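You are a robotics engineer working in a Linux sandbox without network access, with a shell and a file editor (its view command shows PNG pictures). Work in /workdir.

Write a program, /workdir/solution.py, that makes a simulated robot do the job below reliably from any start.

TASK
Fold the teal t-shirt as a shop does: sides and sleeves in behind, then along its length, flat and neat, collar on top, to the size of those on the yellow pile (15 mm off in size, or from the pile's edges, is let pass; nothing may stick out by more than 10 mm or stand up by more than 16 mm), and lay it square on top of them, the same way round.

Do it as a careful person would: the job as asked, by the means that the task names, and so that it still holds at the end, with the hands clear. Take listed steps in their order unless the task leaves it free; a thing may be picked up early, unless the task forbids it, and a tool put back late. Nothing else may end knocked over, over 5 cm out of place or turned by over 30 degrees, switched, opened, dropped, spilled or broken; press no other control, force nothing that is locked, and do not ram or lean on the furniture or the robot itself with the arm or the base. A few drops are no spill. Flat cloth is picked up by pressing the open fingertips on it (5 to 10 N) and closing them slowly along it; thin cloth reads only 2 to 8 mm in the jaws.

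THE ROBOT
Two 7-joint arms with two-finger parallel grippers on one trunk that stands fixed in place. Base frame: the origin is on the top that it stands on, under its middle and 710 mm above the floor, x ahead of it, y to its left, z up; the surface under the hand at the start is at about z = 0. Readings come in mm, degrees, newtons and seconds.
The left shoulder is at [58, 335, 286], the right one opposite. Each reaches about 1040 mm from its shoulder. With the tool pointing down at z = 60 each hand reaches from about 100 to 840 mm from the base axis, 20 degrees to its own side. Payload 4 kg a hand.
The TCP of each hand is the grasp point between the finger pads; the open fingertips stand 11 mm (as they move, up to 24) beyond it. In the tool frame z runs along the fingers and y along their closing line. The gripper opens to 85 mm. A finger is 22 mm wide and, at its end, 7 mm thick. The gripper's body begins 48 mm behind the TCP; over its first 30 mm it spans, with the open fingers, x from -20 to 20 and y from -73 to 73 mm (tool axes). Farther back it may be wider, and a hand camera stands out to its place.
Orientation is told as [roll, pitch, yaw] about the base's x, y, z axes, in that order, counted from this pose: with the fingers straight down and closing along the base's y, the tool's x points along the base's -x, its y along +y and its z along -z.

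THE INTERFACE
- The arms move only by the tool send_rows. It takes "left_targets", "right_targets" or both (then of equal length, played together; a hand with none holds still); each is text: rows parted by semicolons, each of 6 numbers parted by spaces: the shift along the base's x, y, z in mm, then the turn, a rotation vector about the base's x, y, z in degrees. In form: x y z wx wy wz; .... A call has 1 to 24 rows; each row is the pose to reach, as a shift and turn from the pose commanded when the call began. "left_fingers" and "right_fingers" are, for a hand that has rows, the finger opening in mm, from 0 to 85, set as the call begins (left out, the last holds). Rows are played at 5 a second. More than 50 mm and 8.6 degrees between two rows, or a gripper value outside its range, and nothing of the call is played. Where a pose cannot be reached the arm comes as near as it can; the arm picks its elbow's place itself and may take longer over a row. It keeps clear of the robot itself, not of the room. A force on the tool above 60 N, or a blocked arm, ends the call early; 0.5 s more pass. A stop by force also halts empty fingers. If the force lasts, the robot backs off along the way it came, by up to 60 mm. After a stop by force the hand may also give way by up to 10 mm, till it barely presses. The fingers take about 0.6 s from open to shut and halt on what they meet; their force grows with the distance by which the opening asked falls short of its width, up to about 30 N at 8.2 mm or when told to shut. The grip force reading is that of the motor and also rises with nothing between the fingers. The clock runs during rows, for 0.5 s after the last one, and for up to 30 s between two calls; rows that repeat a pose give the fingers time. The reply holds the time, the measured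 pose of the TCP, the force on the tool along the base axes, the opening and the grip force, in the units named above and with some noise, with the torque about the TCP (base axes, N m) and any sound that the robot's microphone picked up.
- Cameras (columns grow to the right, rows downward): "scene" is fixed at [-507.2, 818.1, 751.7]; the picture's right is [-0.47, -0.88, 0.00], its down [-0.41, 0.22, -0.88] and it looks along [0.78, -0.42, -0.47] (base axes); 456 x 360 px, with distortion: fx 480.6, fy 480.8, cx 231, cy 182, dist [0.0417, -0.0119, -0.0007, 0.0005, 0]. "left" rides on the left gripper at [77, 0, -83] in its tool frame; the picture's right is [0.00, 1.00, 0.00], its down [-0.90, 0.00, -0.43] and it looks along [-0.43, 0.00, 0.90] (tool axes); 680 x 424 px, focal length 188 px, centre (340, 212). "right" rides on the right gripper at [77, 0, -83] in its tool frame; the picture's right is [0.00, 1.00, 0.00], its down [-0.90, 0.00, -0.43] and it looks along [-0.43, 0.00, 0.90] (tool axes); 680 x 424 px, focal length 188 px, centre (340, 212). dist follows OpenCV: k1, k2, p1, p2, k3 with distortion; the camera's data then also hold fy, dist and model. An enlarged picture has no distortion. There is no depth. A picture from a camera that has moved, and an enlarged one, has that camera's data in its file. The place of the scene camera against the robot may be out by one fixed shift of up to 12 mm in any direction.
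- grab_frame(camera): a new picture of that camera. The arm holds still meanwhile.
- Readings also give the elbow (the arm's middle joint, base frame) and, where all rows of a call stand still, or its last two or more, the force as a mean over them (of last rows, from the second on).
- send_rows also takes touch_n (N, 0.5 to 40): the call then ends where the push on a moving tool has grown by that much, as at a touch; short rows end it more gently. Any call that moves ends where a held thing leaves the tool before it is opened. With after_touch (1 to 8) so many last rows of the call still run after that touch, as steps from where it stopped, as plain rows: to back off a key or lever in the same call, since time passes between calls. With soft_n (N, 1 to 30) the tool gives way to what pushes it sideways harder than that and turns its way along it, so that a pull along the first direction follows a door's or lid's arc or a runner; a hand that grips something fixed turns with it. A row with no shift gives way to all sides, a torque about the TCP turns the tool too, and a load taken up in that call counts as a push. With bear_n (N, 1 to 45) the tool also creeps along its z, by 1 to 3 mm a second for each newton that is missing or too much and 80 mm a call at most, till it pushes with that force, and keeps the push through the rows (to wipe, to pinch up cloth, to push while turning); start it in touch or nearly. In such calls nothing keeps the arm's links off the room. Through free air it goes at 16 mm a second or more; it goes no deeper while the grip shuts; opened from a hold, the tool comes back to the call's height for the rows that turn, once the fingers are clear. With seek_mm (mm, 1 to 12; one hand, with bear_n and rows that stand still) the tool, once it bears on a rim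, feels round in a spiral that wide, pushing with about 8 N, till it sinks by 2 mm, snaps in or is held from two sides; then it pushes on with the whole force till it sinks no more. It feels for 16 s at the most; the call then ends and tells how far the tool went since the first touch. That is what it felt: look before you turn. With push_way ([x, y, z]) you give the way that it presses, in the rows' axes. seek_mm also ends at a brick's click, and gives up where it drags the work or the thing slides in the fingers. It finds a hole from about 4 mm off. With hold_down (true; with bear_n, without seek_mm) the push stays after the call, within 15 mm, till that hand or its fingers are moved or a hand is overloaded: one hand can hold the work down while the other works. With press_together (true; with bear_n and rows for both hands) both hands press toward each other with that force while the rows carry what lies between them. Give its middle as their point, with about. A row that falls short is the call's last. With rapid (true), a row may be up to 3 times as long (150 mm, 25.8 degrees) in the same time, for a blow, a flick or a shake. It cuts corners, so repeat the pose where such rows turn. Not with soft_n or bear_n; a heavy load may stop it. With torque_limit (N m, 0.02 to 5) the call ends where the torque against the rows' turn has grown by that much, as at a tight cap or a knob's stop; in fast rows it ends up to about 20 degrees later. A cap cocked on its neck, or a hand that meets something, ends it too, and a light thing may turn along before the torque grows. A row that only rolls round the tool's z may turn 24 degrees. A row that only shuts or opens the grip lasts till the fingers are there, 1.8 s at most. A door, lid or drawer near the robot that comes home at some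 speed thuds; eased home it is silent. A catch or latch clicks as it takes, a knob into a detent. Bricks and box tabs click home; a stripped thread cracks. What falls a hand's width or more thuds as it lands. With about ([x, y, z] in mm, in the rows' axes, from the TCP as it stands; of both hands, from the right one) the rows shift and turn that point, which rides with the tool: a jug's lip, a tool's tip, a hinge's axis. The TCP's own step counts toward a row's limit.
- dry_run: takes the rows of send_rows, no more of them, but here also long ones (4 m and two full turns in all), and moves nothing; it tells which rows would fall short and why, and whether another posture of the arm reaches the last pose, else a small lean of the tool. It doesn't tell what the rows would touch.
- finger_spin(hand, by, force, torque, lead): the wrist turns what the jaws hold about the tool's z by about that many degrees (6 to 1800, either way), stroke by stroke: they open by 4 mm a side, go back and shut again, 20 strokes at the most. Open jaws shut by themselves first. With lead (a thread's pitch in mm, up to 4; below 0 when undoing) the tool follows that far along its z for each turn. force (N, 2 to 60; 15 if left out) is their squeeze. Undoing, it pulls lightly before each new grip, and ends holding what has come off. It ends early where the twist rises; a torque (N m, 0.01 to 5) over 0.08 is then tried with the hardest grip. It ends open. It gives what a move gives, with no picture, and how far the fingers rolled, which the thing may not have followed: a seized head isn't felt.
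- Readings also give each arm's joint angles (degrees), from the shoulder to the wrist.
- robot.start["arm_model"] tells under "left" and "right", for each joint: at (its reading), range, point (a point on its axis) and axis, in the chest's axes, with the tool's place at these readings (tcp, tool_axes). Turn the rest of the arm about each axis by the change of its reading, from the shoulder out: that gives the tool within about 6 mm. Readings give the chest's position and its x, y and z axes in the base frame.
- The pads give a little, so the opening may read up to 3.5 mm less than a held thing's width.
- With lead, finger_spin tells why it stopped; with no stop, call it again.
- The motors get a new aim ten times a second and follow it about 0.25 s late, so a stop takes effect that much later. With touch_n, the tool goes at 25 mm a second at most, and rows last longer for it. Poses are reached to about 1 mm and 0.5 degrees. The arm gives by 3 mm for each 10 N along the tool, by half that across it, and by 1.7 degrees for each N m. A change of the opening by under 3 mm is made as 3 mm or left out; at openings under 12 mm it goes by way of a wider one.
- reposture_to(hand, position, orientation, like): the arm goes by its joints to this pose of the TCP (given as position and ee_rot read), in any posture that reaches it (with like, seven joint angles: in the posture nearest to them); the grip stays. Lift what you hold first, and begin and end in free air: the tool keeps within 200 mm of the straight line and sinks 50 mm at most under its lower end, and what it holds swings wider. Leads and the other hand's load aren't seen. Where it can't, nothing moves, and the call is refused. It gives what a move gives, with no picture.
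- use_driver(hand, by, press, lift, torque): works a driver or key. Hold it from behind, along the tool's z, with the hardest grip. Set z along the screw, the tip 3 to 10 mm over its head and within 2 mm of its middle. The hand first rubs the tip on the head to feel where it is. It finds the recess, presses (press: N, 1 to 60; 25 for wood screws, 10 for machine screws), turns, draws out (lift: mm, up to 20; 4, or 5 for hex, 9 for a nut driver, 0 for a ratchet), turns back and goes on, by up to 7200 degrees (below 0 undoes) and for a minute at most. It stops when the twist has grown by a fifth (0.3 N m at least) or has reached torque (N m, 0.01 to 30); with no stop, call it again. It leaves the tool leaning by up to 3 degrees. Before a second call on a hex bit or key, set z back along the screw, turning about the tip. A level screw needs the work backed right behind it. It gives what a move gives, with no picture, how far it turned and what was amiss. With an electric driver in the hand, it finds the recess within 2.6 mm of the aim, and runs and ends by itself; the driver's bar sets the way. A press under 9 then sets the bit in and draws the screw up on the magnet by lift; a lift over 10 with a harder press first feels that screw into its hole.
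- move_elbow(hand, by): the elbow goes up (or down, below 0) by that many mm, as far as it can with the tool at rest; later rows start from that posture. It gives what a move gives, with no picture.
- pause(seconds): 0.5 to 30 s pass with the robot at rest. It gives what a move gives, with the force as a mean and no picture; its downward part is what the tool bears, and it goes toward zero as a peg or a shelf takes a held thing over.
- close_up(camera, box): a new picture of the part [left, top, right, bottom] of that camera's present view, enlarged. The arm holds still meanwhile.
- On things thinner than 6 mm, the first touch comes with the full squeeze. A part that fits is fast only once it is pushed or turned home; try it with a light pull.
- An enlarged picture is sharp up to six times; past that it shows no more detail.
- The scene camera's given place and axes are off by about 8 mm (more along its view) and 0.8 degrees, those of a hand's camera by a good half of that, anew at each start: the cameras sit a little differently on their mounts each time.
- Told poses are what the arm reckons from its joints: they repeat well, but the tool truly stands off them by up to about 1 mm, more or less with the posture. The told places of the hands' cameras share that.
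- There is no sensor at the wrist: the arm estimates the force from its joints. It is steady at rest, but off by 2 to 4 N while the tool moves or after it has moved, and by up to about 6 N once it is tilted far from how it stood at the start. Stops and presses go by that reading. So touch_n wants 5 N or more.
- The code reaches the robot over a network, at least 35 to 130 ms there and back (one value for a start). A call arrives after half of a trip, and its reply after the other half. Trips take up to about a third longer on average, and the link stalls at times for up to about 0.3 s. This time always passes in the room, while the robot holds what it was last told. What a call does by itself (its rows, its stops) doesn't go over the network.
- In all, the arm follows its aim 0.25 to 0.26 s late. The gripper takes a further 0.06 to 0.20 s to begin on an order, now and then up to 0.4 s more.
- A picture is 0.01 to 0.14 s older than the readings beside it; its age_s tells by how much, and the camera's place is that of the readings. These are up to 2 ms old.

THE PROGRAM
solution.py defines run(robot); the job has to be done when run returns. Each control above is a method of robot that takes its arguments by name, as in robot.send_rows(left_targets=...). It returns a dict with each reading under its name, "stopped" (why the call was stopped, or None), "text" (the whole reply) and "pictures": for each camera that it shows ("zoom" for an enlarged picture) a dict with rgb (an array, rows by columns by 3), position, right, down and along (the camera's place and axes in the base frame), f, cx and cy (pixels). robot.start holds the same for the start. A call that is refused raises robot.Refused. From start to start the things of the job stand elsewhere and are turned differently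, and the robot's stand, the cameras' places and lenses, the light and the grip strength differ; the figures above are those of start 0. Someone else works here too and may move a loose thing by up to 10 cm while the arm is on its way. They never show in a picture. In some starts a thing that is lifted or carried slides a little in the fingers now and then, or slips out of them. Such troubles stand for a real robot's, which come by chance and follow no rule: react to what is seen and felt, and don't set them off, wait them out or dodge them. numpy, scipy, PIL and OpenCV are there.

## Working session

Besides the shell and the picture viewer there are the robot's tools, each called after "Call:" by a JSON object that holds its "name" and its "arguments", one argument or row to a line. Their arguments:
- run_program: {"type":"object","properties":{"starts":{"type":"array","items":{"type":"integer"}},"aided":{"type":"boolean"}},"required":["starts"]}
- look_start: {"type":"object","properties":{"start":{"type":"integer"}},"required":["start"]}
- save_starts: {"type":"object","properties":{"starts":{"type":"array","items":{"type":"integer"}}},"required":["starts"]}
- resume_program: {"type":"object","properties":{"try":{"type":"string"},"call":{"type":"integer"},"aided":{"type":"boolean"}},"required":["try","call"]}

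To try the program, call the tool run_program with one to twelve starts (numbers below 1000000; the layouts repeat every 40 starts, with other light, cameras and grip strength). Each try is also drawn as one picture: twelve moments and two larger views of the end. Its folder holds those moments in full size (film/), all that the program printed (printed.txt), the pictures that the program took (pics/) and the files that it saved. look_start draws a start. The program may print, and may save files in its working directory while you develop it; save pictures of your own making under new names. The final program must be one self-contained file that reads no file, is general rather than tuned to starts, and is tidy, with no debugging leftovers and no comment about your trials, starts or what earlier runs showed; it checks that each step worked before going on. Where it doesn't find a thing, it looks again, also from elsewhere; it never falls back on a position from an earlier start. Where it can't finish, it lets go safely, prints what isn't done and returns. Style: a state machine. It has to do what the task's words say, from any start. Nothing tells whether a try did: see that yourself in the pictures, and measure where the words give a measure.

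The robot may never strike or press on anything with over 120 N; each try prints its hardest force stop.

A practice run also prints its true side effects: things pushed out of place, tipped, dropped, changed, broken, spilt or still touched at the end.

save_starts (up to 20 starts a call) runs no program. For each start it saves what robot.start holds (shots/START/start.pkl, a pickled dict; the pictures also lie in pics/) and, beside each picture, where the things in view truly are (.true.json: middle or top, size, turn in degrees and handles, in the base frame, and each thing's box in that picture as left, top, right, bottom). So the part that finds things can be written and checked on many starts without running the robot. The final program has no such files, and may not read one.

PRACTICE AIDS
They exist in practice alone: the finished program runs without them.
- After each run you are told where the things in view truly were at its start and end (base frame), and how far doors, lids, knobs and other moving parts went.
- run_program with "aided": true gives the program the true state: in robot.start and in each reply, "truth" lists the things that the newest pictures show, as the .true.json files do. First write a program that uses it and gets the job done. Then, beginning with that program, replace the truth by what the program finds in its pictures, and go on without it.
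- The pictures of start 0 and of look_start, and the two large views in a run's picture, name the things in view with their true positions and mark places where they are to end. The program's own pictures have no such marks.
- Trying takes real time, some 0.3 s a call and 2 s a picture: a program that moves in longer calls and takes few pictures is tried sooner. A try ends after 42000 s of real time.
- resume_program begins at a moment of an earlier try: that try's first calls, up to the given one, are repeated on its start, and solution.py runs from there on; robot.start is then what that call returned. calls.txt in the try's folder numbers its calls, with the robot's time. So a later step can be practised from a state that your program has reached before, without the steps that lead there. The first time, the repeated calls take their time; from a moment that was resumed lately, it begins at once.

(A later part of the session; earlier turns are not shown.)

```bash
cd /workdir; cat src/g_job.py; cat src/c_plan.py
```

```text
# ---------------------------------------------------------------- the job

TABLE = Frame((0, 0), 0), (-450, -750), (1000, 1000)
# Spots of the table to look at for a thing that the first pictures do not show.
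SURVEY = [(400, 0), (330, 420), (330, -420), (120, 600), (120, -600), (-60, 170), (-60, -170), (650, 250),
          (650, -250)]
MOST_SETBACKS = 8
EASY_COST, SLIDE_PRICE = 9.0, 3.0
EDGE_TOLERANCE, HOME_TOLERANCE, HOME_TURN = 15.0, 30.0, 20.0
LEAST_OVERLAP = 0.8  # Of a neatly lying shirt with the outline that it should have.


class Job:
    """The state machine: each state is a method that returns the next one."""

    def __init__(self, robot):
        self.rig = Rig(robot)
        self.eyes, self.planner = Eyes(self.rig), Planner(self.rig.chains)
        self.views = [self.eyes.read(*item) for item in robot.start["pictures"].items()]
        self.known = {"hands": ([self.rig.pose(hand)[0] for hand in HANDS], 110),
                      "elbows": ([np.array(robot.start[hand + "_elbow"]) for hand in HANDS], 62)}
        self.shirt = self.pile = self.pile_home = self.plan = self.slide = self.doubted = None
        self.lookers, self.side, self.folds = HANDS, 1, 0
        self.slide_tries, self.laid = 2, False
        self.after_setback, self.outcome = self.find_shirt, "Not done: the teal shirt is not folded."

    def run(self):
        state, setbacks = self.find_shirt, 0
        while state:
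            try:
                state = state()
            except Setback as setback:
                print(f"{state.__name__}: {setback}")
                setbacks += 1
                self.let_go_safely()
                if setbacks < MOST_SETBACKS:
                    state = self.after_setback
                else:
                    state = self.return_pile if setbacks < MOST_SETBACKS + 2 else None
        if self.pile_home:
            print("Not done: the yellow pile is not back in its place.")
        print(self.outcome)

    @property
    def room(self):
        return Room(self.rig.chains, self.known.values())

    @property
    def forms(self):
        """The shirt's outline after no, one and two side folds."""
        return [SHIRT, HALF_FOLDED[self.side], STRIP]

    # ---- finding things

    def look(self, points, hands=HANDS, unlike=(), favour=40):
        hand, yaw = self.eyes.face(points, self.room, hands, unlike, favour)
        self.views.append(self.eyes.take(hand))
        return self.views[-1], hand, yaw

    def search(self, colour, shape, z):
        """Find a shape in the pictures so far, or else in new ones from elsewhere."""
        sheet, spots = Sheet(*TABLE, z, 6), list(SURVEY)
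        while True:
            frame, share, _ = best_match(evidence(self.views, sheet, colour), sheet, shape)
            if share > 0.6:
                return frame
            if not spots:
                self.views = []
                raise Setback(f"the {colour.name} cloth is not in sight")
            if share > 0.15:
                spots.sort(key=lambda spot: np.linalg.norm(frame.origin[:2] - spot))
            self.look(Frame(spots.pop(0), 0).box((-130, -130), (130, 130), z), favour=8)

    def find_shirt(self):
        self.shirt = self.search(TEAL, SHIRT, 3)
        self.known["shirt"] = self.shirt.at(*SHIRT.T), 120
        return self.measure_shirt

    def measure_shirt(self):
        """Two looks from opposite sides give the flat shirt's place and the camera's seat on its mount."""
        sightings, hands, yaws = [], self.lookers, []
        for _ in range(2):
            view, hand, yaw = self.look(self.shirt.at(*surround(SHIRT, 15), 3), hands, yaws)
            outline, _ = trace(view, Sheet(self.shirt, (-130, -370), (530, 370), 3, 1.5), TEAL)
            shirt, share = fit_shape(outline, self.shirt, SHIRT)
            if share < 0.45 or (sightings and shift_between(shirt, self.shirt, SHIRT) > 35):
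                self.views = [view]
                raise Setback("the shirt is not where it was seen")
            sightings.append((view, outline))
            self.shirt, hands, yaws = shirt, [hand], [yaw]
        self.eyes.corrections[hand], self.shirt = calibrate(sightings, self.shirt)
        self.known["shirt"] = self.shirt.at(*SHIRT.T), 130
        return self.find_pile

    def find_pile(self):
        """Place the pile; the camera that sees it best is calibrated while the shirt still lies flat."""
        self.pile = self.pile or self.search(YELLOW, PILE, PILE_RIM)
        hand = self.locate_pile(favour=8)
        if hand not in self.eyes.corrections:
            self.lookers = [hand]
            return self.measure_shirt
        self.after_setback = self.check_shirt
        return self.fold_first_side

    def locate_pile(self, favour=40):
        """Measure the top shirt of the pile, following it if it has been moved; tells which hand looked."""
        for attempt in range(4):
            middle = self.pile.moved(PILE_MIDDLE, 0)
            self.known[f"pile {len(self.known)}"] = self.pile.box(PILE_LOW, PILE_HIGH), 150
            view, hand, _ = self.look(middle.box((-125, -125), (125, 125), PILE_TOP), favour=favour)
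            outline, seen = trace(view, Sheet(middle, (-260, -260), (260, 260), PILE_RIM, 1.5), YELLOW)
            if len(outline) > 30:
                self.pile, share = fit_pile(outline, middle.heading)
                if share > 0.7 and seen > 0.7 and np.linalg.norm(middle.local(self.pile.at(PILE_MIDDLE, 0))) < 30:
                    return hand
            if attempt or len(outline) <= 30:
                self.views = [view]
                self.pile = self.search(YELLOW, PILE, PILE_RIM)
        raise Setback("the yellow pile cannot be made out")

    def new_place(self, frame, shape, colour, z):
        """Where a shape has been moved to, as both hands see it from where they are; None if it lies at `frame`."""
        sheet, parts = Sheet(frame, shape.min(0) - 130, shape.max(0) + 130, z, 2), []
        for view in map(self.eyes.take, HANDS):
            points, _ = trace(view, sheet, colour)
            parts.append(points[np.linalg.norm(points - view.eye, axis=1) < 2 * (view.eye[2] - z)])
        outline = np.vstack(parts)
        if len(outline) < 50:
            return None
        found, _ = fit_shape(outline, frame, shape)
        before, after = (np.mean(np.abs(distances(place.local(outline), shape)) > 14) for place in (frame, found))
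        moved = before > 0.5 or (before - after > 0.14 and shift_between(found, frame, shape) > 18)
        return found if moved else None

    def confirm(self, frame, shape, colour, z):
        """See that a thing still lies at `frame`, unless a second measurement has just put it there again."""
        seen_twice = self.doubted and shift_between(self.doubted, frame, shape) < 10
        if not seen_twice and self.new_place(frame, shape, colour, z):
            self.doubted = frame
            raise Setback(f"the {colour.name} cloth has been moved")

    def check_shirt(self):
        """Look at the shirt, tell how far it is folded, and go on from there."""
        yaws = []
        for _ in range(3):
            view, _, yaw = self.look(self.shirt.at(*surround(self.forms[self.folds], 35), 8), unlike=yaws)
            outline, seen = trace(view, Sheet(self.shirt, (-200, -420), (600, 420), 3 + 3 * self.folds, 1.5), TEAL)
            if len(outline) < 30:
                self.views = [view]
                self.shirt = self.search(TEAL, self.forms[self.folds], 6)
                continue
            sheet = Sheet(self.shirt, (-200, -420), (600, 420), 6, 5)
            votes = evidence([view], sheet, TEAL)
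            matches = [best_match(votes, sheet, form, range(-40, 41, 4)) for form in self.forms]
            self.folds = int(np.argmax([overlap for _, _, overlap in matches]))
            frame, _, overlap = matches[self.folds]
            self.shirt, _ = fit_shape(outline, frame, self.forms[self.folds])
            self.known[f"shirt {self.folds}"] = self.shirt.at(*self.forms[self.folds].T), 110
            if seen > 0.85:
                break
            yaws.append(yaw)
        if seen < 0.5:
            raise Setback("the shirt cannot be made out")
        if overlap < LEAST_OVERLAP:
            raise Setback("the shirt lies crumpled")
        if self.folds == 0:
            return self.fold_first_side
        if self.folds == 1:
            open_half = outline[self.side * self.shirt.local(outline)[:, 1] < 20]
            self.shirt, _ = fit_shape(open_half, self.shirt, SHIRT)
            return self.fold_second_side
        right, left = (edge_line(self.shirt.local(outline), side, 20, 350) for side in (-1, 1))
        offset, slope = (right + left) / 2
        self.shirt = self.shirt.moved(0, offset, bearing((1, slope)))
        return self.measure_pile

    def measure_pile(self):
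        self.locate_pile()
        return self.fold_onto_pile

    # ---- handling the cloth

    def reach(self, plan):
        """Bring the hands to where a plan begins."""
        if plan.trouble > MOST_TROUBLE:
            raise Setback("the work is out of the arms' reach")
        goals = {hand: track[0] for hand, track in plan.joints.items()}
        if len(goals) == 1:
            (hand, track), = plan.joints.items()
            goals.update(self.rig.aside(hand, self.rig.chains[hand].limbs(track)[0], self.room))
        self.rig.travel(*self.rig.route(goals, self.room))
        self.plan = plan

    def grip(self, plan, opening, force, thickness, full):
        """Pinch the cloth with both hands, if it still lies where it was seen."""
        rig = self.rig
        self.reach(plan)
        down = {hand: poses[-1] for hand, poses in plan.between(0, 1).items()}
        rig.play({hand: [(position + 50 * UP, axes)] for hand, (position, axes) in down.items()}, opening)
        self.confirm(self.shirt, self.forms[self.folds], TEAL, 3 + 3 * self.folds)
        hands = HANDS
        for attempt in range(3):
            if attempt:
                rig.shift(hands, 12 * UP, opening)
                rig.set_fingers(hands, opening + 5 * attempt)
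            rig.play({hand: [(down[hand][0] + thickness * UP, down[hand][1])] for hand in hands})
            rig.pinch(hands, min(force + 2 * attempt, 10))
            hands = [hand for hand in HANDS if rig.opening(hand) < full]
            if not hands:
                break
        if len(rig.holding) < 2:
            raise Setback("the fingers do not catch the cloth")
        rig.play(plan.between(1, 2), step=30)

    def let_go(self, opening):
        self.rig.set_fingers(self.plan.poses, opening)
        self.rig.draw_back(self.plan.poses)
        self.rig.play({hand: poses[-1:] for hand, poses in self.plan.poses.items()})
        self.plan = None

    def let_go_safely(self):
        """Go back along a stroke that was broken off, put the cloth down and lift the hands clear."""
        rig, plan, self.plan = self.rig, self.plan, None
        if not plan:
            return
        hands, lifted = list(plan.poses), plan.stroke.key_rows[2]
        row = int(np.argmin(sum(np.linalg.norm([pose[0] - rig.aim[hand][0] for pose in poses], axis=1)
                                for hand, poses in plan.poses.items())))
        back = {hand: poses[lifted:row][::-1] for hand, poses in plan.poses.items()}
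        steps = [lambda: rig.play(back, step=30)] if rig.holding and row > lifted else []
        steps += [lambda: rig.set_fingers(hands, min(85, 32 + max(map(rig.opening, hands)))),
                  lambda: rig.draw_back(hands),
                  lambda: rig.shift(hands, UP * max(20, 170 - min(rig.aim[hand][0][2] for hand in hands)))]
        for step in steps:
            try:
                step()
            except Setback as setback:
                print(f"while letting go: {setback}")

    # ---- folding

    def fold_side(self, plan):
        self.grip(plan, *SIDE_PINCH)
        self.rig.play(plan.between(2, -2), step=30)
        self.let_go(24)
        self.folds += 1

    def fold_first_side(self):
        """Choose the side, and how far to draw the shirt, so that all three folds are within reach."""
        options = []
        away = -int(np.sign(self.shirt.local(self.pile.origin)[1]))
        for side, drag in ((away, 37), (away, 100), (away, 150), (-away, 37)):
            after = self.shirt.moved(0, side * (drag + 8))
            first, second, laying = (self.planner.plan(stroke, self.room) for stroke in (
                side_stroke(self.shirt, side, FIRST_LINE, first_way(drag)),
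                side_stroke(after, -side, SECOND_LINE, SECOND_WAY),
                length_stroke(after.moved(0, -side * SECOND_DRAG), side, self.pile)))
            cost = first.cost + second.cost + min(laying.cost, EASY_COST + SLIDE_PRICE) + drag / 60
            options.append((cost, side, after, first))
            if first.cost + second.cost < 2.5:
                break
        _, self.side, after, plan = min(options, key=lambda option: option[0])
        self.fold_side(plan)
        self.shirt = after
        return self.check_shirt

    def fold_second_side(self):
        self.fold_side(self.planner.plan(side_stroke(self.shirt, -self.side, SECOND_LINE, SECOND_WAY), self.room))
        self.shirt = self.shirt.moved(0, -self.side * SECOND_DRAG)
        return self.check_shirt

    def plan_laying(self):
        """The cost, the plan and the way of the best laying that is within reach."""
        options = []
        for way, price in LAYING_WAYS:
            plan = self.planner.plan(length_stroke(self.shirt, self.side, self.pile, way), self.room)
            options.append((plan.cost + price, plan, way))
            if plan.trouble < 0.5:
                break
        return min(options, key=lambda option: option[0])

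    def fold_onto_pile(self):
        """Lift the strip at the length fold, carry it over the pile and lay it down there."""
        cost, plan, way = self.plan_laying()
        if cost > EASY_COST and self.slide_tries and not self.pile_home:
            self.slide_tries -= 1
            self.slide = self.best_slide(cost - SLIDE_PRICE)
            if self.slide:
                return self.slide_pile
        self.grip(plan, *LENGTH_PINCH)
        self.rig.play(plan.between(2, 4), step=30)
        pile = self.new_place(self.pile, PILE, YELLOW, PILE_RIM)
        if pile:
            self.pile, stroke = pile, length_stroke(self.shirt, self.side, pile, way)
            self.plan = plan = Plan(self.planner, stroke, plan.style, plan.numbers, self.room)
            self.rig.play({hand: poses[-1:] for hand, poses in plan.between(3, 4).items()}, step=15)
        self.rig.play(plan.between(4, -2), step=30)
        self.laid, self.after_setback = True, self.check_packet
        self.outcome = "Not done: the shirt is laid down, but has not been seen lying on the pile."
        self.let_go(30)
        return self.pat_flat

    def pat_flat(self):
        plan = self.planner.plan(pat_stroke(self.pile), self.room)
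        self.reach(plan)
        for key in range(0, 3 * len(PATS), 3):
            self.rig.play(plan.between(key, key + 1), PAT_OPENING)
            self.rig.play(plan.between(key + 1, key + 2))
            self.rig.press(plan.poses, PAT_FORCE)
            self.rig.play(plan.between(key + 2, key + 3), 85)
        self.rig.play(plan.between(-2, -1))
        self.plan = None
        return self.check_packet

    def packet_overhang(self):
        """How far the folded shirt reaches beyond the pile's low and high edges, along u and v."""
        yaws = []
        for _ in range(3):
            view, _, yaw = self.look(self.pile.box(PILE_LOW - 28, PILE_HIGH + 28, PACKET_TOP), unlike=yaws)
            outline, seen = trace(view, Sheet(self.pile, (-150, -250), (350, 250), PACKET_TOP, 1), TEAL)
            if seen > 0.6:
                points = self.pile.local(outline)[:, :2]
                return np.array([PILE_LOW - points.min(0), points.max(0) - PILE_HIGH])
            yaws.append(yaw)
        raise Setback("the folded shirt is not seen on the pile")

    def check_packet(self):
        """Measure the folded shirt's edges and size against the pile's."""
        overhang = self.packet_overhang()
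        error = np.abs([*overhang, overhang.sum(0)]).max()
        if error < EDGE_TOLERANCE:
            self.outcome = f"The teal shirt lies folded on the yellow pile, within {error:.0f} mm of its outline."
        else:
            self.outcome = f"Not done: the folded shirt is {error:.0f} mm off the pile's outline."
        return self.return_pile

    # ---- bringing the pile within reach of both hands

    def push(self, plan):
        self.rig.set_fingers(plan.poses, 85)
        self.rig.play(plan.between(0, 2), step=25, touch_n=25)
        self.rig.play(plan.between(2, -1))
        self.plan = None

    def best_slide(self, limit):
        """The push, with the pile's new place, that makes the laying easiest, if any costs less than `limit`."""
        best = None
        for direction, distance in itertools.product((0, 90, 180, 270), (90, 150)):
            pile = pushed(self.pile, direction, distance)
            if not is_free(pile, self.shirt, self.room):
                continue
            plans = [self.planner.plan(stroke, self.room) for stroke in (
                push_stroke(self.pile, direction, distance),
                length_stroke(self.shirt, self.side, pile),
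                push_stroke(pile, (direction + 180) % 360, distance))]
            cost = sum(plan.cost for plan in plans)
            if cost < limit:
                best, limit = (plans[0], pile), cost
        return best

    def slide_pile(self):
        plan, pile = self.slide
        self.reach(plan)
        self.confirm(self.pile, PILE, YELLOW, PILE_RIM)
        self.pile_home = self.pile
        self.push(plan)
        self.pile = pile
        return self.measure_pile

    def way_home(self):
        """From the pile's middle to where that belongs, along the pile's axes."""
        return self.pile.local(self.pile_home.at(PILE_MIDDLE, 0)) - (PILE_MIDDLE, 0, 0)

    def return_pile(self):
        if not self.pile_home:
            return None
        self.after_setback = self.check_pile
        way = self.way_home()
        direction, distance = int(round(bearing(way) / 90)) % 4 * 90, np.abs(way).max()
        plan = self.planner.plan(push_stroke(self.pile, direction, distance), self.room)
        self.reach(plan)
        self.push(plan)
        self.pile = pushed(self.pile, direction, distance)
        return self.check_pile

    def check_pile(self):
        """See that the pile is back in its place; the folded shirt on top of it shows where it is."""
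        self.after_setback = self.return_pile
        if self.laid:
            low, high = self.packet_overhang()
            self.pile = self.pile.moved(*(high - low) / 2)
        else:
            self.locate_pile()
        if np.linalg.norm(self.way_home()) > HOME_TOLERANCE:
            raise Setback("the pile is not back in its place")
        if abs(wrap(self.pile.heading - self.pile_home.heading)) < HOME_TURN:
            self.pile_home = None


def run(robot):
    Job(robot).run()


# ---------------------------------------------------------------- planning a two-handed stroke

ARM_GAP = 22.0
SLIGHT_TROUBLE, MOST_TROUBLE = 5.0, 18.0  # How far, in mm, a move may eat into its margins.
FINGER_WIDTH = 22.0
SHUT_REACH, OPEN_REACH = 24.0, 11.0  # How far the fingertips stand beyond the TCP.
# A hand that rolls winds cloth round its fingertip, and, once it leans over the cloth, round the whole finger.
TIP_RADIUS, FINGER_RADIUS, LEANING_ROLL = 5.0, 16.0, -10.0


class Stroke:
    """The way of the fingertips: of two grips `span` apart on one crease, or of one hand if that is 0.

    A key is (frame, z, lean, stage). The crease lies along the frame's u with its middle at the
    origin, and the cloth is laid down toward -v. `lean` raises the grip at +u over the other.
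    `stage` runs from 0 (pinch) over 1 (lifted) and 2 (carried) to 3 (laid down). A hand that ends
    rolled over the laid cloth stays higher by `relief` for each degree, so that its knuckle keeps off it.
    """

    def __init__(self, span, keys, swing=0.0, relief=0.0, pitch=0.0, reach=SHUT_REACH, step=60.0):
        self.span, self.swing, self.relief, self.pitch, self.reach = span, swing, relief, pitch, reach
        table = np.array([[*frame.origin[:2], z, frame.heading, lean, stage] for frame, z, lean, stage in keys])
        table[:, 3] = np.unwrap(table[:, 3], period=360)
        rows, self.key_rows = [table[0]], [0]
        for a, b in zip(table, table[1:]):
            count = max(1, int(np.ceil(max(np.linalg.norm((b - a)[:3]) / step, abs(b - a)[3] / 6))))
            rows.extend(np.linspace(a, b, count + 1)[1:])
            self.key_rows.append(len(rows) - 1)
        rows = np.array(rows)
        self.middle, self.heading, self.lean, self.stage = rows[:, :3], rows[:, 3], rows[:, 4], rows[:, 5]

    def poses(self, style, hand, numbers):
        """TCP positions and tool axes of one hand, for each set of `numbers`."""
        end, flip = style[hand]
        _, pitch, pitch_change, *rolls = numbers[:, :6].T if hand == "left" else numbers[:, 6:12].T
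        blend = np.array([np.interp(self.stage, range(4), row) for row in np.eye(4)])
        roll = np.column_stack(rolls) @ blend[1:]
        pitch = self.pitch + pitch[:, None] + pitch_change[:, None] * np.clip(self.stage - 1, 0, 1)
        swing = np.sin(np.pi * np.clip(self.stage - 1, 0, 1))[:, None] * numbers[:, None, 12:14] * self.swing
        along = turn(UP, self.heading) @ X_AXIS * self.span + self.lean[:, None] * UP
        axes = tool_axes(self.heading, roll, pitch, flip)
        tips = self.middle + end * along / 2 + np.pad(swing, ((0, 0), (0, 0), (0, 1)))
        leaning = short_of(roll, LEANING_ROLL)
        tips += np.radians(FINGER_RADIUS * leaning - TIP_RADIUS * roll)[..., None] * (turn(UP, self.heading) @ Y_AXIS)
        tips[..., 2] += FINGER_WIDTH / 2 * np.abs(axes[..., 2, 0]) + self.relief * leaning * blend[3]
        return tips - self.reach * axes[..., 2], axes


class Plan:
    """A stroke, with the poses and postures that carry it out."""

    def __init__(self, planner, stroke, style, numbers, room):
        self.stroke, self.style, self.numbers = stroke, style, numbers
        (self.trouble,), joints = planner.roll_out(stroke, style, numbers[None], room)
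        self.cost = self.trouble + numbers ** 2 @ planner.PRICE
        self.joints = {hand: track[0] for hand, track in joints.items()}
        self.poses = {hand: list(zip(*(part[0] for part in stroke.poses(style, hand, numbers[None]))))
                      for hand in style}

    def between(self, first, last):
        """Both hands' poses after key `first`, up to key `last`."""
        rows = self.stroke.key_rows
        return {hand: poses[rows[first] + 1:rows[last] + 1] for hand, poses in self.poses.items()}


class Planner:
    """Finds how the hands must lean, and the postures to begin in, for a stroke to be within reach."""

    # For each hand: swivel, pitch, its change in the carry, and roll at stages 1 to 3. Then the carry's swing.
    SPREAD = np.array([20, 22, 8, 15, 20, 20] * 2 + [12, 12], float)
    BOUND = np.array([70, 55, 45, 50, 55, 55] * 2 + [45, 45], float)
    PRICE = np.array([0.2, 1.0, 4.0, 0.4, 1.0, 0.8] * 2 + [0.2, 0.2]) / 400

    def __init__(self, chains):
        self.chains = chains
        self.random = np.random.default_rng(0)

    def roll_out(self, stroke, style, numbers, room):
        """Trouble along the stroke, and each hand's joints, for each set of numbers."""
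        trouble, limbs, joints = 0.0, {}, {}
        for hand in style:
            chain, index = self.chains[hand], HANDS.index(hand)
            position, axes = stroke.poses(style, hand, numbers)
            track = [chain.posture(position[:, 0], axes[:, 0], numbers[:, 6 * index])]
            for row in range(1, position.shape[1]):
                track.append(chain.follow(track[-1], position[:, row], axes[:, row]))
            joints[hand] = np.stack(track, 1)
            limbs[hand], tcp = chain.limbs(joints[hand])
            haste = np.abs(np.diff(joints[hand], axis=1, prepend=joints[hand][:, :1])).max(-1)
            trouble = trouble + (arm_trouble(chain, joints[hand], limbs[hand], room)
                                 + short_of(1.5, np.linalg.norm(tcp - position, axis=-1))
                                 + short_of(22, haste))
        if len(style) == 2:
            trouble = trouble + short_of(gap_between(*limbs.values()), ARM_GAP)
        else:
            trouble = trouble + short_of(self.chains[other_hand(hand)].clearance(limbs[hand]), 110)
        return 0.7 * trouble.max(1) + 0.6 * trouble.mean(1), joints

    def improve(self, stroke, room, search, rounds, count=70):
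        """Cross-entropy search that goes on from an earlier one."""
        for _ in range(rounds):
            numbers = self.random.multivariate_normal(search["mean"], search["spread"], count)
            numbers = np.clip(np.vstack([search["best"], search["mean"], numbers]), -self.BOUND, self.BOUND)
            trouble, _ = self.roll_out(stroke, search["style"], numbers, room)
            cost = trouble + numbers ** 2 @ self.PRICE
            order = np.argsort(cost)[:count // 6]
            steps = numbers[order] - search["mean"]
            search.update(best=numbers[order[0]], cost=cost[order[0]], mean=numbers[order].mean(0),
                          spread=0.6 * search["spread"] + 0.4 * steps.T @ steps / len(order) + 0.1 * np.eye(14))

    def plan(self, stroke, room):
        if stroke.span:
            styles = [{"left": (end, left), "right": (-end, right)}
                      for end in (1, -1) for left in (0, 1) for right in (0, 1)]
        else:
            styles = [{hand: (0, flip)} for hand in HANDS for flip in (0, 1)]
        searches = [dict(style=style, best=np.zeros(14), mean=np.zeros(14), spread=np.diag(self.SPREAD ** 2))
                    for style in styles]
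        for keep, rounds in ((8, 2), (4, 4), (2, 8), (1, 16)):
            searches = searches[:keep]
            for search in searches:
                self.improve(stroke, room, search, rounds)
            searches.sort(key=lambda search: search["cost"])
            if searches[0]["cost"] < 0.05:
                break
        return Plan(self, stroke, searches[0]["style"], searches[0]["best"], room)
```

```bash
cd /workdir; cat src/f_folds.py; cat src/d_rig.py
```

```text
# ---------------------------------------------------------------- the strokes

HOVER = 125.0
HEM_GRIP, SHOULDER_GRIP = 22.0, 345.0
# Where the side folds are pinched, from the middle line, at the hem and at the shoulder.
# The strip is narrower than the pile, because it spreads again while it hangs from the hands.
FIRST_LINE, SECOND_LINE = np.array([69.5, 73.0]), np.array([80.0, 82.0])
# The grips' way in the second side fold: (outward shift, height at the shoulder, height at the hem).
# They rise in an arc about the first crease, which so stays on the table.
SECOND_WAY = [(-12, 25, 25), (-12, 80, 80), (-44, 140, 140), (-92, 174, 168), (-140, 168, 146),
              (-120, 132, 100), (-50, 72, 42), (23, 14, 10), (37, 5, 5)]
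SECOND_DRAG = 52.0  # How far that draws the shirt along.
# The length fold is pinched this far from the hem, through the side flaps, so that they stay shut.
LENGTH_LINE, LENGTH_SPAN = 199.5, 72.0
CREASE_TURN = 1.5  # The hem half strays toward the side that was folded second; the crease is turned against that.
LAYING_TURN = 1.0  # The pile's edges stand turned by this much against the frame that is fitted to its rim.
# For a pinch: the jaws' opening, the push, how thick the cloth lies, and what the jaws read with all layers caught.
SIDE_PINCH, LENGTH_PINCH = (30, 7, 5, 2.95), (70, 10, 9, 5.5)
# Ways of the grips over the pile, as (distance from its crease edge, height), each with its price.
# The best begins well beyond the collar edge: both halves are drawn up over it and come to lie taut.
LAYING_END = [(152, 98), (97, 59), (46, 23), (32, 14)]
LAYING_WAYS = [([(249, 196), (245, 157), (204, 128), *LAYING_END], 0.0),
               ([(230, 196), (228, 160), (200, 131), *LAYING_END], 2.5),
               ([(217, 196), (217, 162), (196, 133), *LAYING_END], 6.0),
               ([(205, 196), (205, 166), (190, 138), *LAYING_END], 16.0)]
# Where the open fingertips pat the folded shirt flat, their opening and their push.
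PATS, PAT_OPENING, PAT_FORCE = [(22, 19), (22, -19), (72, -19), (72, 19), (122, 19), (122, -19)], 78, 10


def first_way(drag):
    """The grips' way in the first side fold, which draws the shirt along by about `drag`."""
    return [(-12, 25, 25), (min(-12, drag - 140), 155, 155), (drag - 212, 196, 192), (drag - 198, 162, 158),
            (drag - 105, 52, 48), (drag - 12, 8, 8), (drag, 5, 5)]


def side_stroke(shirt, side, line, way):
    """Pinch the shirt along a line on one side of its middle and lay that side under."""
    taper = bearing((SHOULDER_GRIP - HEM_GRIP, side * (line[1] - line[0])))
    crease = shirt.moved((HEM_GRIP + SHOULDER_GRIP) / 2, side * line.mean(), 90 + 90 * side + taper)
    top = int(np.argmax([point[1] for point in way]))
    stages = np.interp(range(len(way)), [-1, top, top + 1, len(way) - 1], [0, 1, 2, 3])
    keys = [(crease, HOVER, 0, 0), (crease, 0, 0, 0)]
    keys += [(crease.moved(0, -out), (shoulder + hem) / 2, side * (hem - shoulder), stage)
             for (out, shoulder, hem), stage in zip(way, stages)]
    return Stroke(SHOULDER_GRIP - HEM_GRIP, [*keys, (keys[-1][0], HOVER, 0, 3)])


def length_stroke(strip, first_side, pile, way=LAYING_WAYS[0][0]):
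    """Pinch the strip across its middle, carry it over the pile and lay its hem half under."""
    crease, place = strip.moved(LENGTH_LINE, 0, first_side * CREASE_TURN - 90), pile.moved(0, 0, LAYING_TURN)
    heights = [height for _, height in way]
    stages = np.interp(heights, [heights[-1], heights[0]], [3, 2])
    laying = [(place.moved(u, 0, -90), PILE_TOP + height, 0, stage) for (u, height), stage in zip(way, stages)]
    keys = [(crease, HOVER, 0, 0), (crease, 0, 0, 0), (crease.moved(0, 8), 28, 0, 0.1),
            (crease.moved(0, 25), laying[0][1], 0, 1), *laying, (laying[-1][0], PILE_TOP + 90, 0, 3)]
    return Stroke(LENGTH_SPAN, keys, swing=4, relief=0.3)


def pat_stroke(pile):
    """Come down on each spot of the folded shirt and rise again."""
    keys = [(pile.moved(*spot), PILE_TOP + z, 0, 0) for spot in PATS for z in (48, 14, 48)]
    above = [(key[0], PILE_TOP + HOVER, 0, 0) for key in (keys[0], keys[-1])]
    return Stroke(0, [above[0], *keys, above[1]], reach=OPEN_REACH)


def push_stroke(pile, direction, distance):
    """Push the pile at its foot with both open fingertips, along one of its axes."""
    depth = (PILE_HIGH - PILE_LOW)[direction // 90 % 2] / 2
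    contact = pile.moved(PILE_MIDDLE, 0, direction).moved(-depth - FINGER_WIDTH / 2, 0)
    keys = [(-28, HOVER), (-28, 5), (distance, 5), (distance - 25, 8), (distance - 30, HOVER)]
    return Stroke(0, [(contact.moved(u, 0), z, 0, 0) for u, z in keys], pitch=-20, reach=OPEN_REACH)


def pushed(pile, direction, distance):
    return pile.moved(*(turn(UP, direction) @ X_AXIS * distance)[:2])


def is_free(pile, strip, room):
    """Whether the pile would stand clear of the shirt, the post and the arms' feet, inside the work's room."""
    box = joined(*[[(PILE_LOW[0], PILE_HIGH[1]), PILE_HIGH]] * 2)
    feet = np.array([POST[0, 0], *room.feet])
    corners = pile.box(PILE_LOW, PILE_HIGH)
    return (distances(pile.local(feet), box).min() > 70 and distances(strip.local(corners), STRIP).min() > 25
            and distances(pile.local(strip.at(*STRIP.T)), box).min() > 25 and room.depth(corners).min() > 50)


# ---------------------------------------------------------------- moving the robot

ROWS_PER_CALL = 14
ARM_GIVE = 0.55  # mm for each newton along the tool
EMPTY_JAWS = 1.2
# Ways to lift an arm clear: its swing, the upper arm's rise and the elbow's bend, in degrees.
LIFTS = [(0, 14, 0), (0, 26, 18), (22, 16, 10), (-22, 16, 10), (45, 22, 18), (-45, 22, 18)]


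class Rig:
    """The robot's controls, in absolute poses."""

    def __init__(self, robot):
        self.robot, self.reading, self.random = robot, robot.start, np.random.default_rng(2)
        self.chains = {hand: Chain(robot.start, hand) for hand in HANDS}
        self.aim = {hand: self.pose(hand) for hand in HANDS}
        self.holding = set()

    def pose(self, hand):
        turned = Rotation.from_euler("xyz", self.reading[hand + "_ee_rot"], degrees=True)
        return np.array(self.reading[hand + "_position"], float), turned.as_matrix() @ TOOL_DOWN

    def joints(self, hand):
        return np.array(self.reading[hand + "_joint angles"], float)

    def opening(self, hand):
        return self.reading[hand + "_opening"]

    def row(self, hand, position, axes):
        twist = Rotation.from_matrix(axes @ self.aim[hand][1].T).as_rotvec(degrees=True)
        return " ".join(f"{value:.2f}" for value in np.r_[position - self.aim[hand][0], twist])

    def send(self, paths, fingers=None, **options):
        """One call of rows; `paths` holds a list of poses for each hand that moves."""
        for hand, path in paths.items():
            options[hand + "_targets"] = "; ".join(self.row(hand, *pose) for pose in path)
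            if fingers is not None:
                options[hand + "_fingers"] = float(fingers)
        try:
            self.reading = self.robot.send_rows(**options)
            fault = self.reading["stopped"]
        except self.robot.Refused as refusal:
            self.reading, fault = self.robot.pause(seconds=0.5), str(refusal)
        for hand, path in paths.items():
            (position, axes), (goal, turned) = self.pose(hand), path[-1]
            if "bear_n" in options:
                goal = np.r_[goal[:2], position[2] - ARM_GIVE * options["bear_n"]]
            elif not fault and np.linalg.norm(position - goal) > 15:
                fault = f"the {hand} hand fell short"
            elif np.linalg.norm(self.reading[hand + "_ft_force"]) < 4:
                goal = position
            self.aim[hand] = (position, axes) if fault else (goal, turned)
        for hand in [hand for hand in self.holding if self.opening(hand) < EMPTY_JAWS]:
            self.holding.remove(hand)
            fault = f"the cloth slipped from the {hand} hand"
        if fault:
            raise Setback(fault)

    def play(self, paths, fingers=None, step=45.0, **options):
        """Move through the poses, in rows of at most `step` mm."""
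        rows = {hand: [self.aim[hand]] for hand in paths}
        for goals in zip(*paths.values()):
            legs = {}
            for hand, (position, axes) in zip(paths, goals):
                here, turned = rows[hand][-1]
                legs[hand] = here, turned, position - here, Rotation.from_matrix(axes @ turned.T).as_rotvec()
            count = int(1 + max(max(np.linalg.norm(shift) / step, np.degrees(np.linalg.norm(twist)) / 8)
                                for _, _, shift, twist in legs.values()))
            for hand, (here, turned, shift, twist) in legs.items():
                rows[hand] += [(here + share * shift, Rotation.from_rotvec(share * twist).as_matrix() @ turned)
                               for share in np.arange(1, count + 1) / count]
        total = len(next(iter(rows.values())))
        for chunk in np.array_split(np.arange(1, total), -(-(total - 1) // ROWS_PER_CALL)):
            self.send({hand: [path[i] for i in chunk] for hand, path in rows.items()}, fingers, **options)

    def shift(self, hands, by, fingers=None, **options):
        self.play({hand: [(self.aim[hand][0] + by, self.aim[hand][1])] for hand in hands}, fingers, **options)

    def set_fingers(self, hands, opening):
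        self.holding -= set(hands)
        self.send({hand: [self.aim[hand]] for hand in hands}, opening)

    def press(self, hands, force):
        self.send({hand: [(self.aim[hand][0] - depth * UP, self.aim[hand][1]) for depth in (1.5, 3, 3)]
                   for hand in hands}, bear_n=force, push_way=[0, 0, -1])

    def pinch(self, hands, force):
        """Press the open fingertips on the cloth and close them along it."""
        self.press(hands, force)
        try:
            self.send({hand: [self.aim[hand]] for hand in hands}, 0, bear_n=force, push_way=[0, 0, -1])
        except Setback:
            self.set_fingers(hands, 0)
        self.holding |= {hand for hand in hands if self.opening(hand) > EMPTY_JAWS}

    def draw_back(self, hands):
        """Draw open fingers out of the cloth along their own length."""
        self.play({hand: [(self.aim[hand][0] - 22 * self.aim[hand][1][:, 2] + 10 * UP, self.aim[hand][1])]
                   for hand in hands})

    def postures_near(self, hand, joints, room, count):
        """`joints` and random postures like it, with their limbs and how badly each is placed."""
        swing, rise, fold, twist = self.random.uniform([-130, -10, -15, -60], [130, 50, 60, 60], (count, 4)).T
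        change = np.column_stack([swing, -rise, 0 * rise, fold, 0 * rise, rise - fold, twist])
        postures = joints + np.vstack([np.zeros(7), change])
        limbs, tcp = self.chains[hand].limbs(postures)
        trouble = 2 * arm_trouble(self.chains[hand], postures, limbs, room) + short_of(tcp[:, 2], 150)
        return postures, limbs, trouble

    def aside(self, hand, way, room, sight=None):
        """Joints for the other arm that keep it clear of a hand's limbs on their `way`, and out of its sight."""
        other = other_hand(hand)
        postures, limbs, cost = self.postures_near(other, self.joints(other), room, 500)
        cost += 2 * short_of(gap_between(limbs[:, None], way).min(1), 45)
        cost += 0.01 * np.abs(postures - postures[0]).sum(1)
        if sight is not None:
            cost += 0.5 * short_of(segment_gaps(sight, limbs[:, 1:]) - LIMB_RADII[1:], 25).max((-1, -2))
        return {other: postures[np.argmin(cost)]}

    def stops(self, hand, goal, room, extra):
        """Postures that an arm may pass through on its way to `goal`, with `extra` random ones near each end."""
        here = self.joints(hand)
        stops = [here, goal, (here + goal) / 2]
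        for end in (here, goal):
            stops += [end + [swing, -rise, 0, fold, 0, rise - fold, 0] for swing, rise, fold in LIFTS]
            postures, _, trouble = self.postures_near(hand, end, room, 10 * extra)
            stops += list(postures[1:][np.argsort(trouble[1:], kind="stable")[:extra]])
        return np.array(stops)

    def leg_troubles(self, hand, stops, room):
        """Trouble of each joint move between a hand's stops, for each stop of the other arm."""
        chain, nodes, other = self.chains[hand], stops[hand], other_hand(hand)
        share = np.linspace(0, 1, 13)[:, None]
        joints = nodes[:, None, None] * (1 - share) + nodes[None, :, None] * share
        limbs, tcp = chain.limbs(joints)
        stray = np.linalg.norm(tcp - tcp[:, :, :1] * (1 - share) - tcp[:, :, -1:] * share, axis=-1)
        floor = min(140, tcp[0, 0, 0, 2] - 3, tcp[1, 1, 0, 2] - 3)
        trouble = arm_trouble(chain, joints, limbs, room) + short_of(150, stray) + short_of(tcp[..., 2], floor)
        gaps = np.array([gap_between(limbs, still) for still in self.chains[other].limbs(stops[other])[0]])
        return (trouble + short_of(gaps, ARM_GAP))[..., 1:].max(-1)

    def route_through(self, stops, room):
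        """The cheapest order of one-armed moves from each arm's first stop to its second, and its worst trouble."""
        size = len(stops["left"])
        trouble, cost = np.zeros((2,) + (size,) * 4)
        for hand in HANDS:
            legs = self.leg_troubles(hand, stops, room)
            lengths = 10 + np.abs(stops[hand][:, None] - stops[hand]).max(-1) / 20
            for still in range(size):
                place = np.s_[:, still, :, still] if hand == "left" else np.s_[still, :, still, :]
                trouble[place], cost[place] = legs[still], lengths + 4 * legs[still]
        _, before = csgraph.dijkstra(cost.reshape(size ** 2, -1), indices=0, return_predecessors=True)
        node = tuple(int(np.abs(stops[hand][1] - stops[hand][0]).max() > 0.01) for hand in HANDS)
        moves, worst = [], 0.0
        while node != (0, 0):
            last = divmod(int(before[node[0] * size + node[1]]), size)
            moved = int(node[0] == last[0])
            moves.insert(0, (HANDS[moved], stops[HANDS[moved]][node[moved]]))
            node, worst = last, max(worst, trouble[last + node])
        return moves, worst

    def route(self, goals, room, tries=(0, 4, 4, 4)):
        """Moves that bring empty hands to the joint angles in `goals`, and the worst trouble on the way."""
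        routes = []
        for extra in tries:
            stops = {hand: self.stops(hand, goals.get(hand, self.joints(hand)), room, extra) for hand in HANDS}
            routes.append(self.route_through(stops, room))
            if routes[-1][1] < SLIGHT_TROUBLE:
                break
        return min(routes, key=lambda route: route[1])

    def travel(self, moves, trouble):
        if trouble > MOST_TROUBLE:
            raise Setback("the arms find no clear way")
        for hand, joints in moves:
            position, axes, _, _ = self.chains[hand].forward(joints)
            orientation = Rotation.from_matrix(axes @ TOOL_DOWN).as_euler("xyz", degrees=True)
            try:
                self.reading = self.robot.reposture_to(hand=hand, position=position.tolist(),
                                                       orientation=orientation.tolist(), like=joints.tolist())
            except self.robot.Refused:
                way = self.chains[hand].forward(np.linspace(self.joints(hand), joints, 13)[1:])
                self.play({hand: list(zip(*way[:2]))})
                continue
            self.aim[hand] = self.pose(hand) if self.reading["stopped"] else (position, axes)
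            if self.reading["stopped"]:
                raise Setback(self.reading["stopped"])
```

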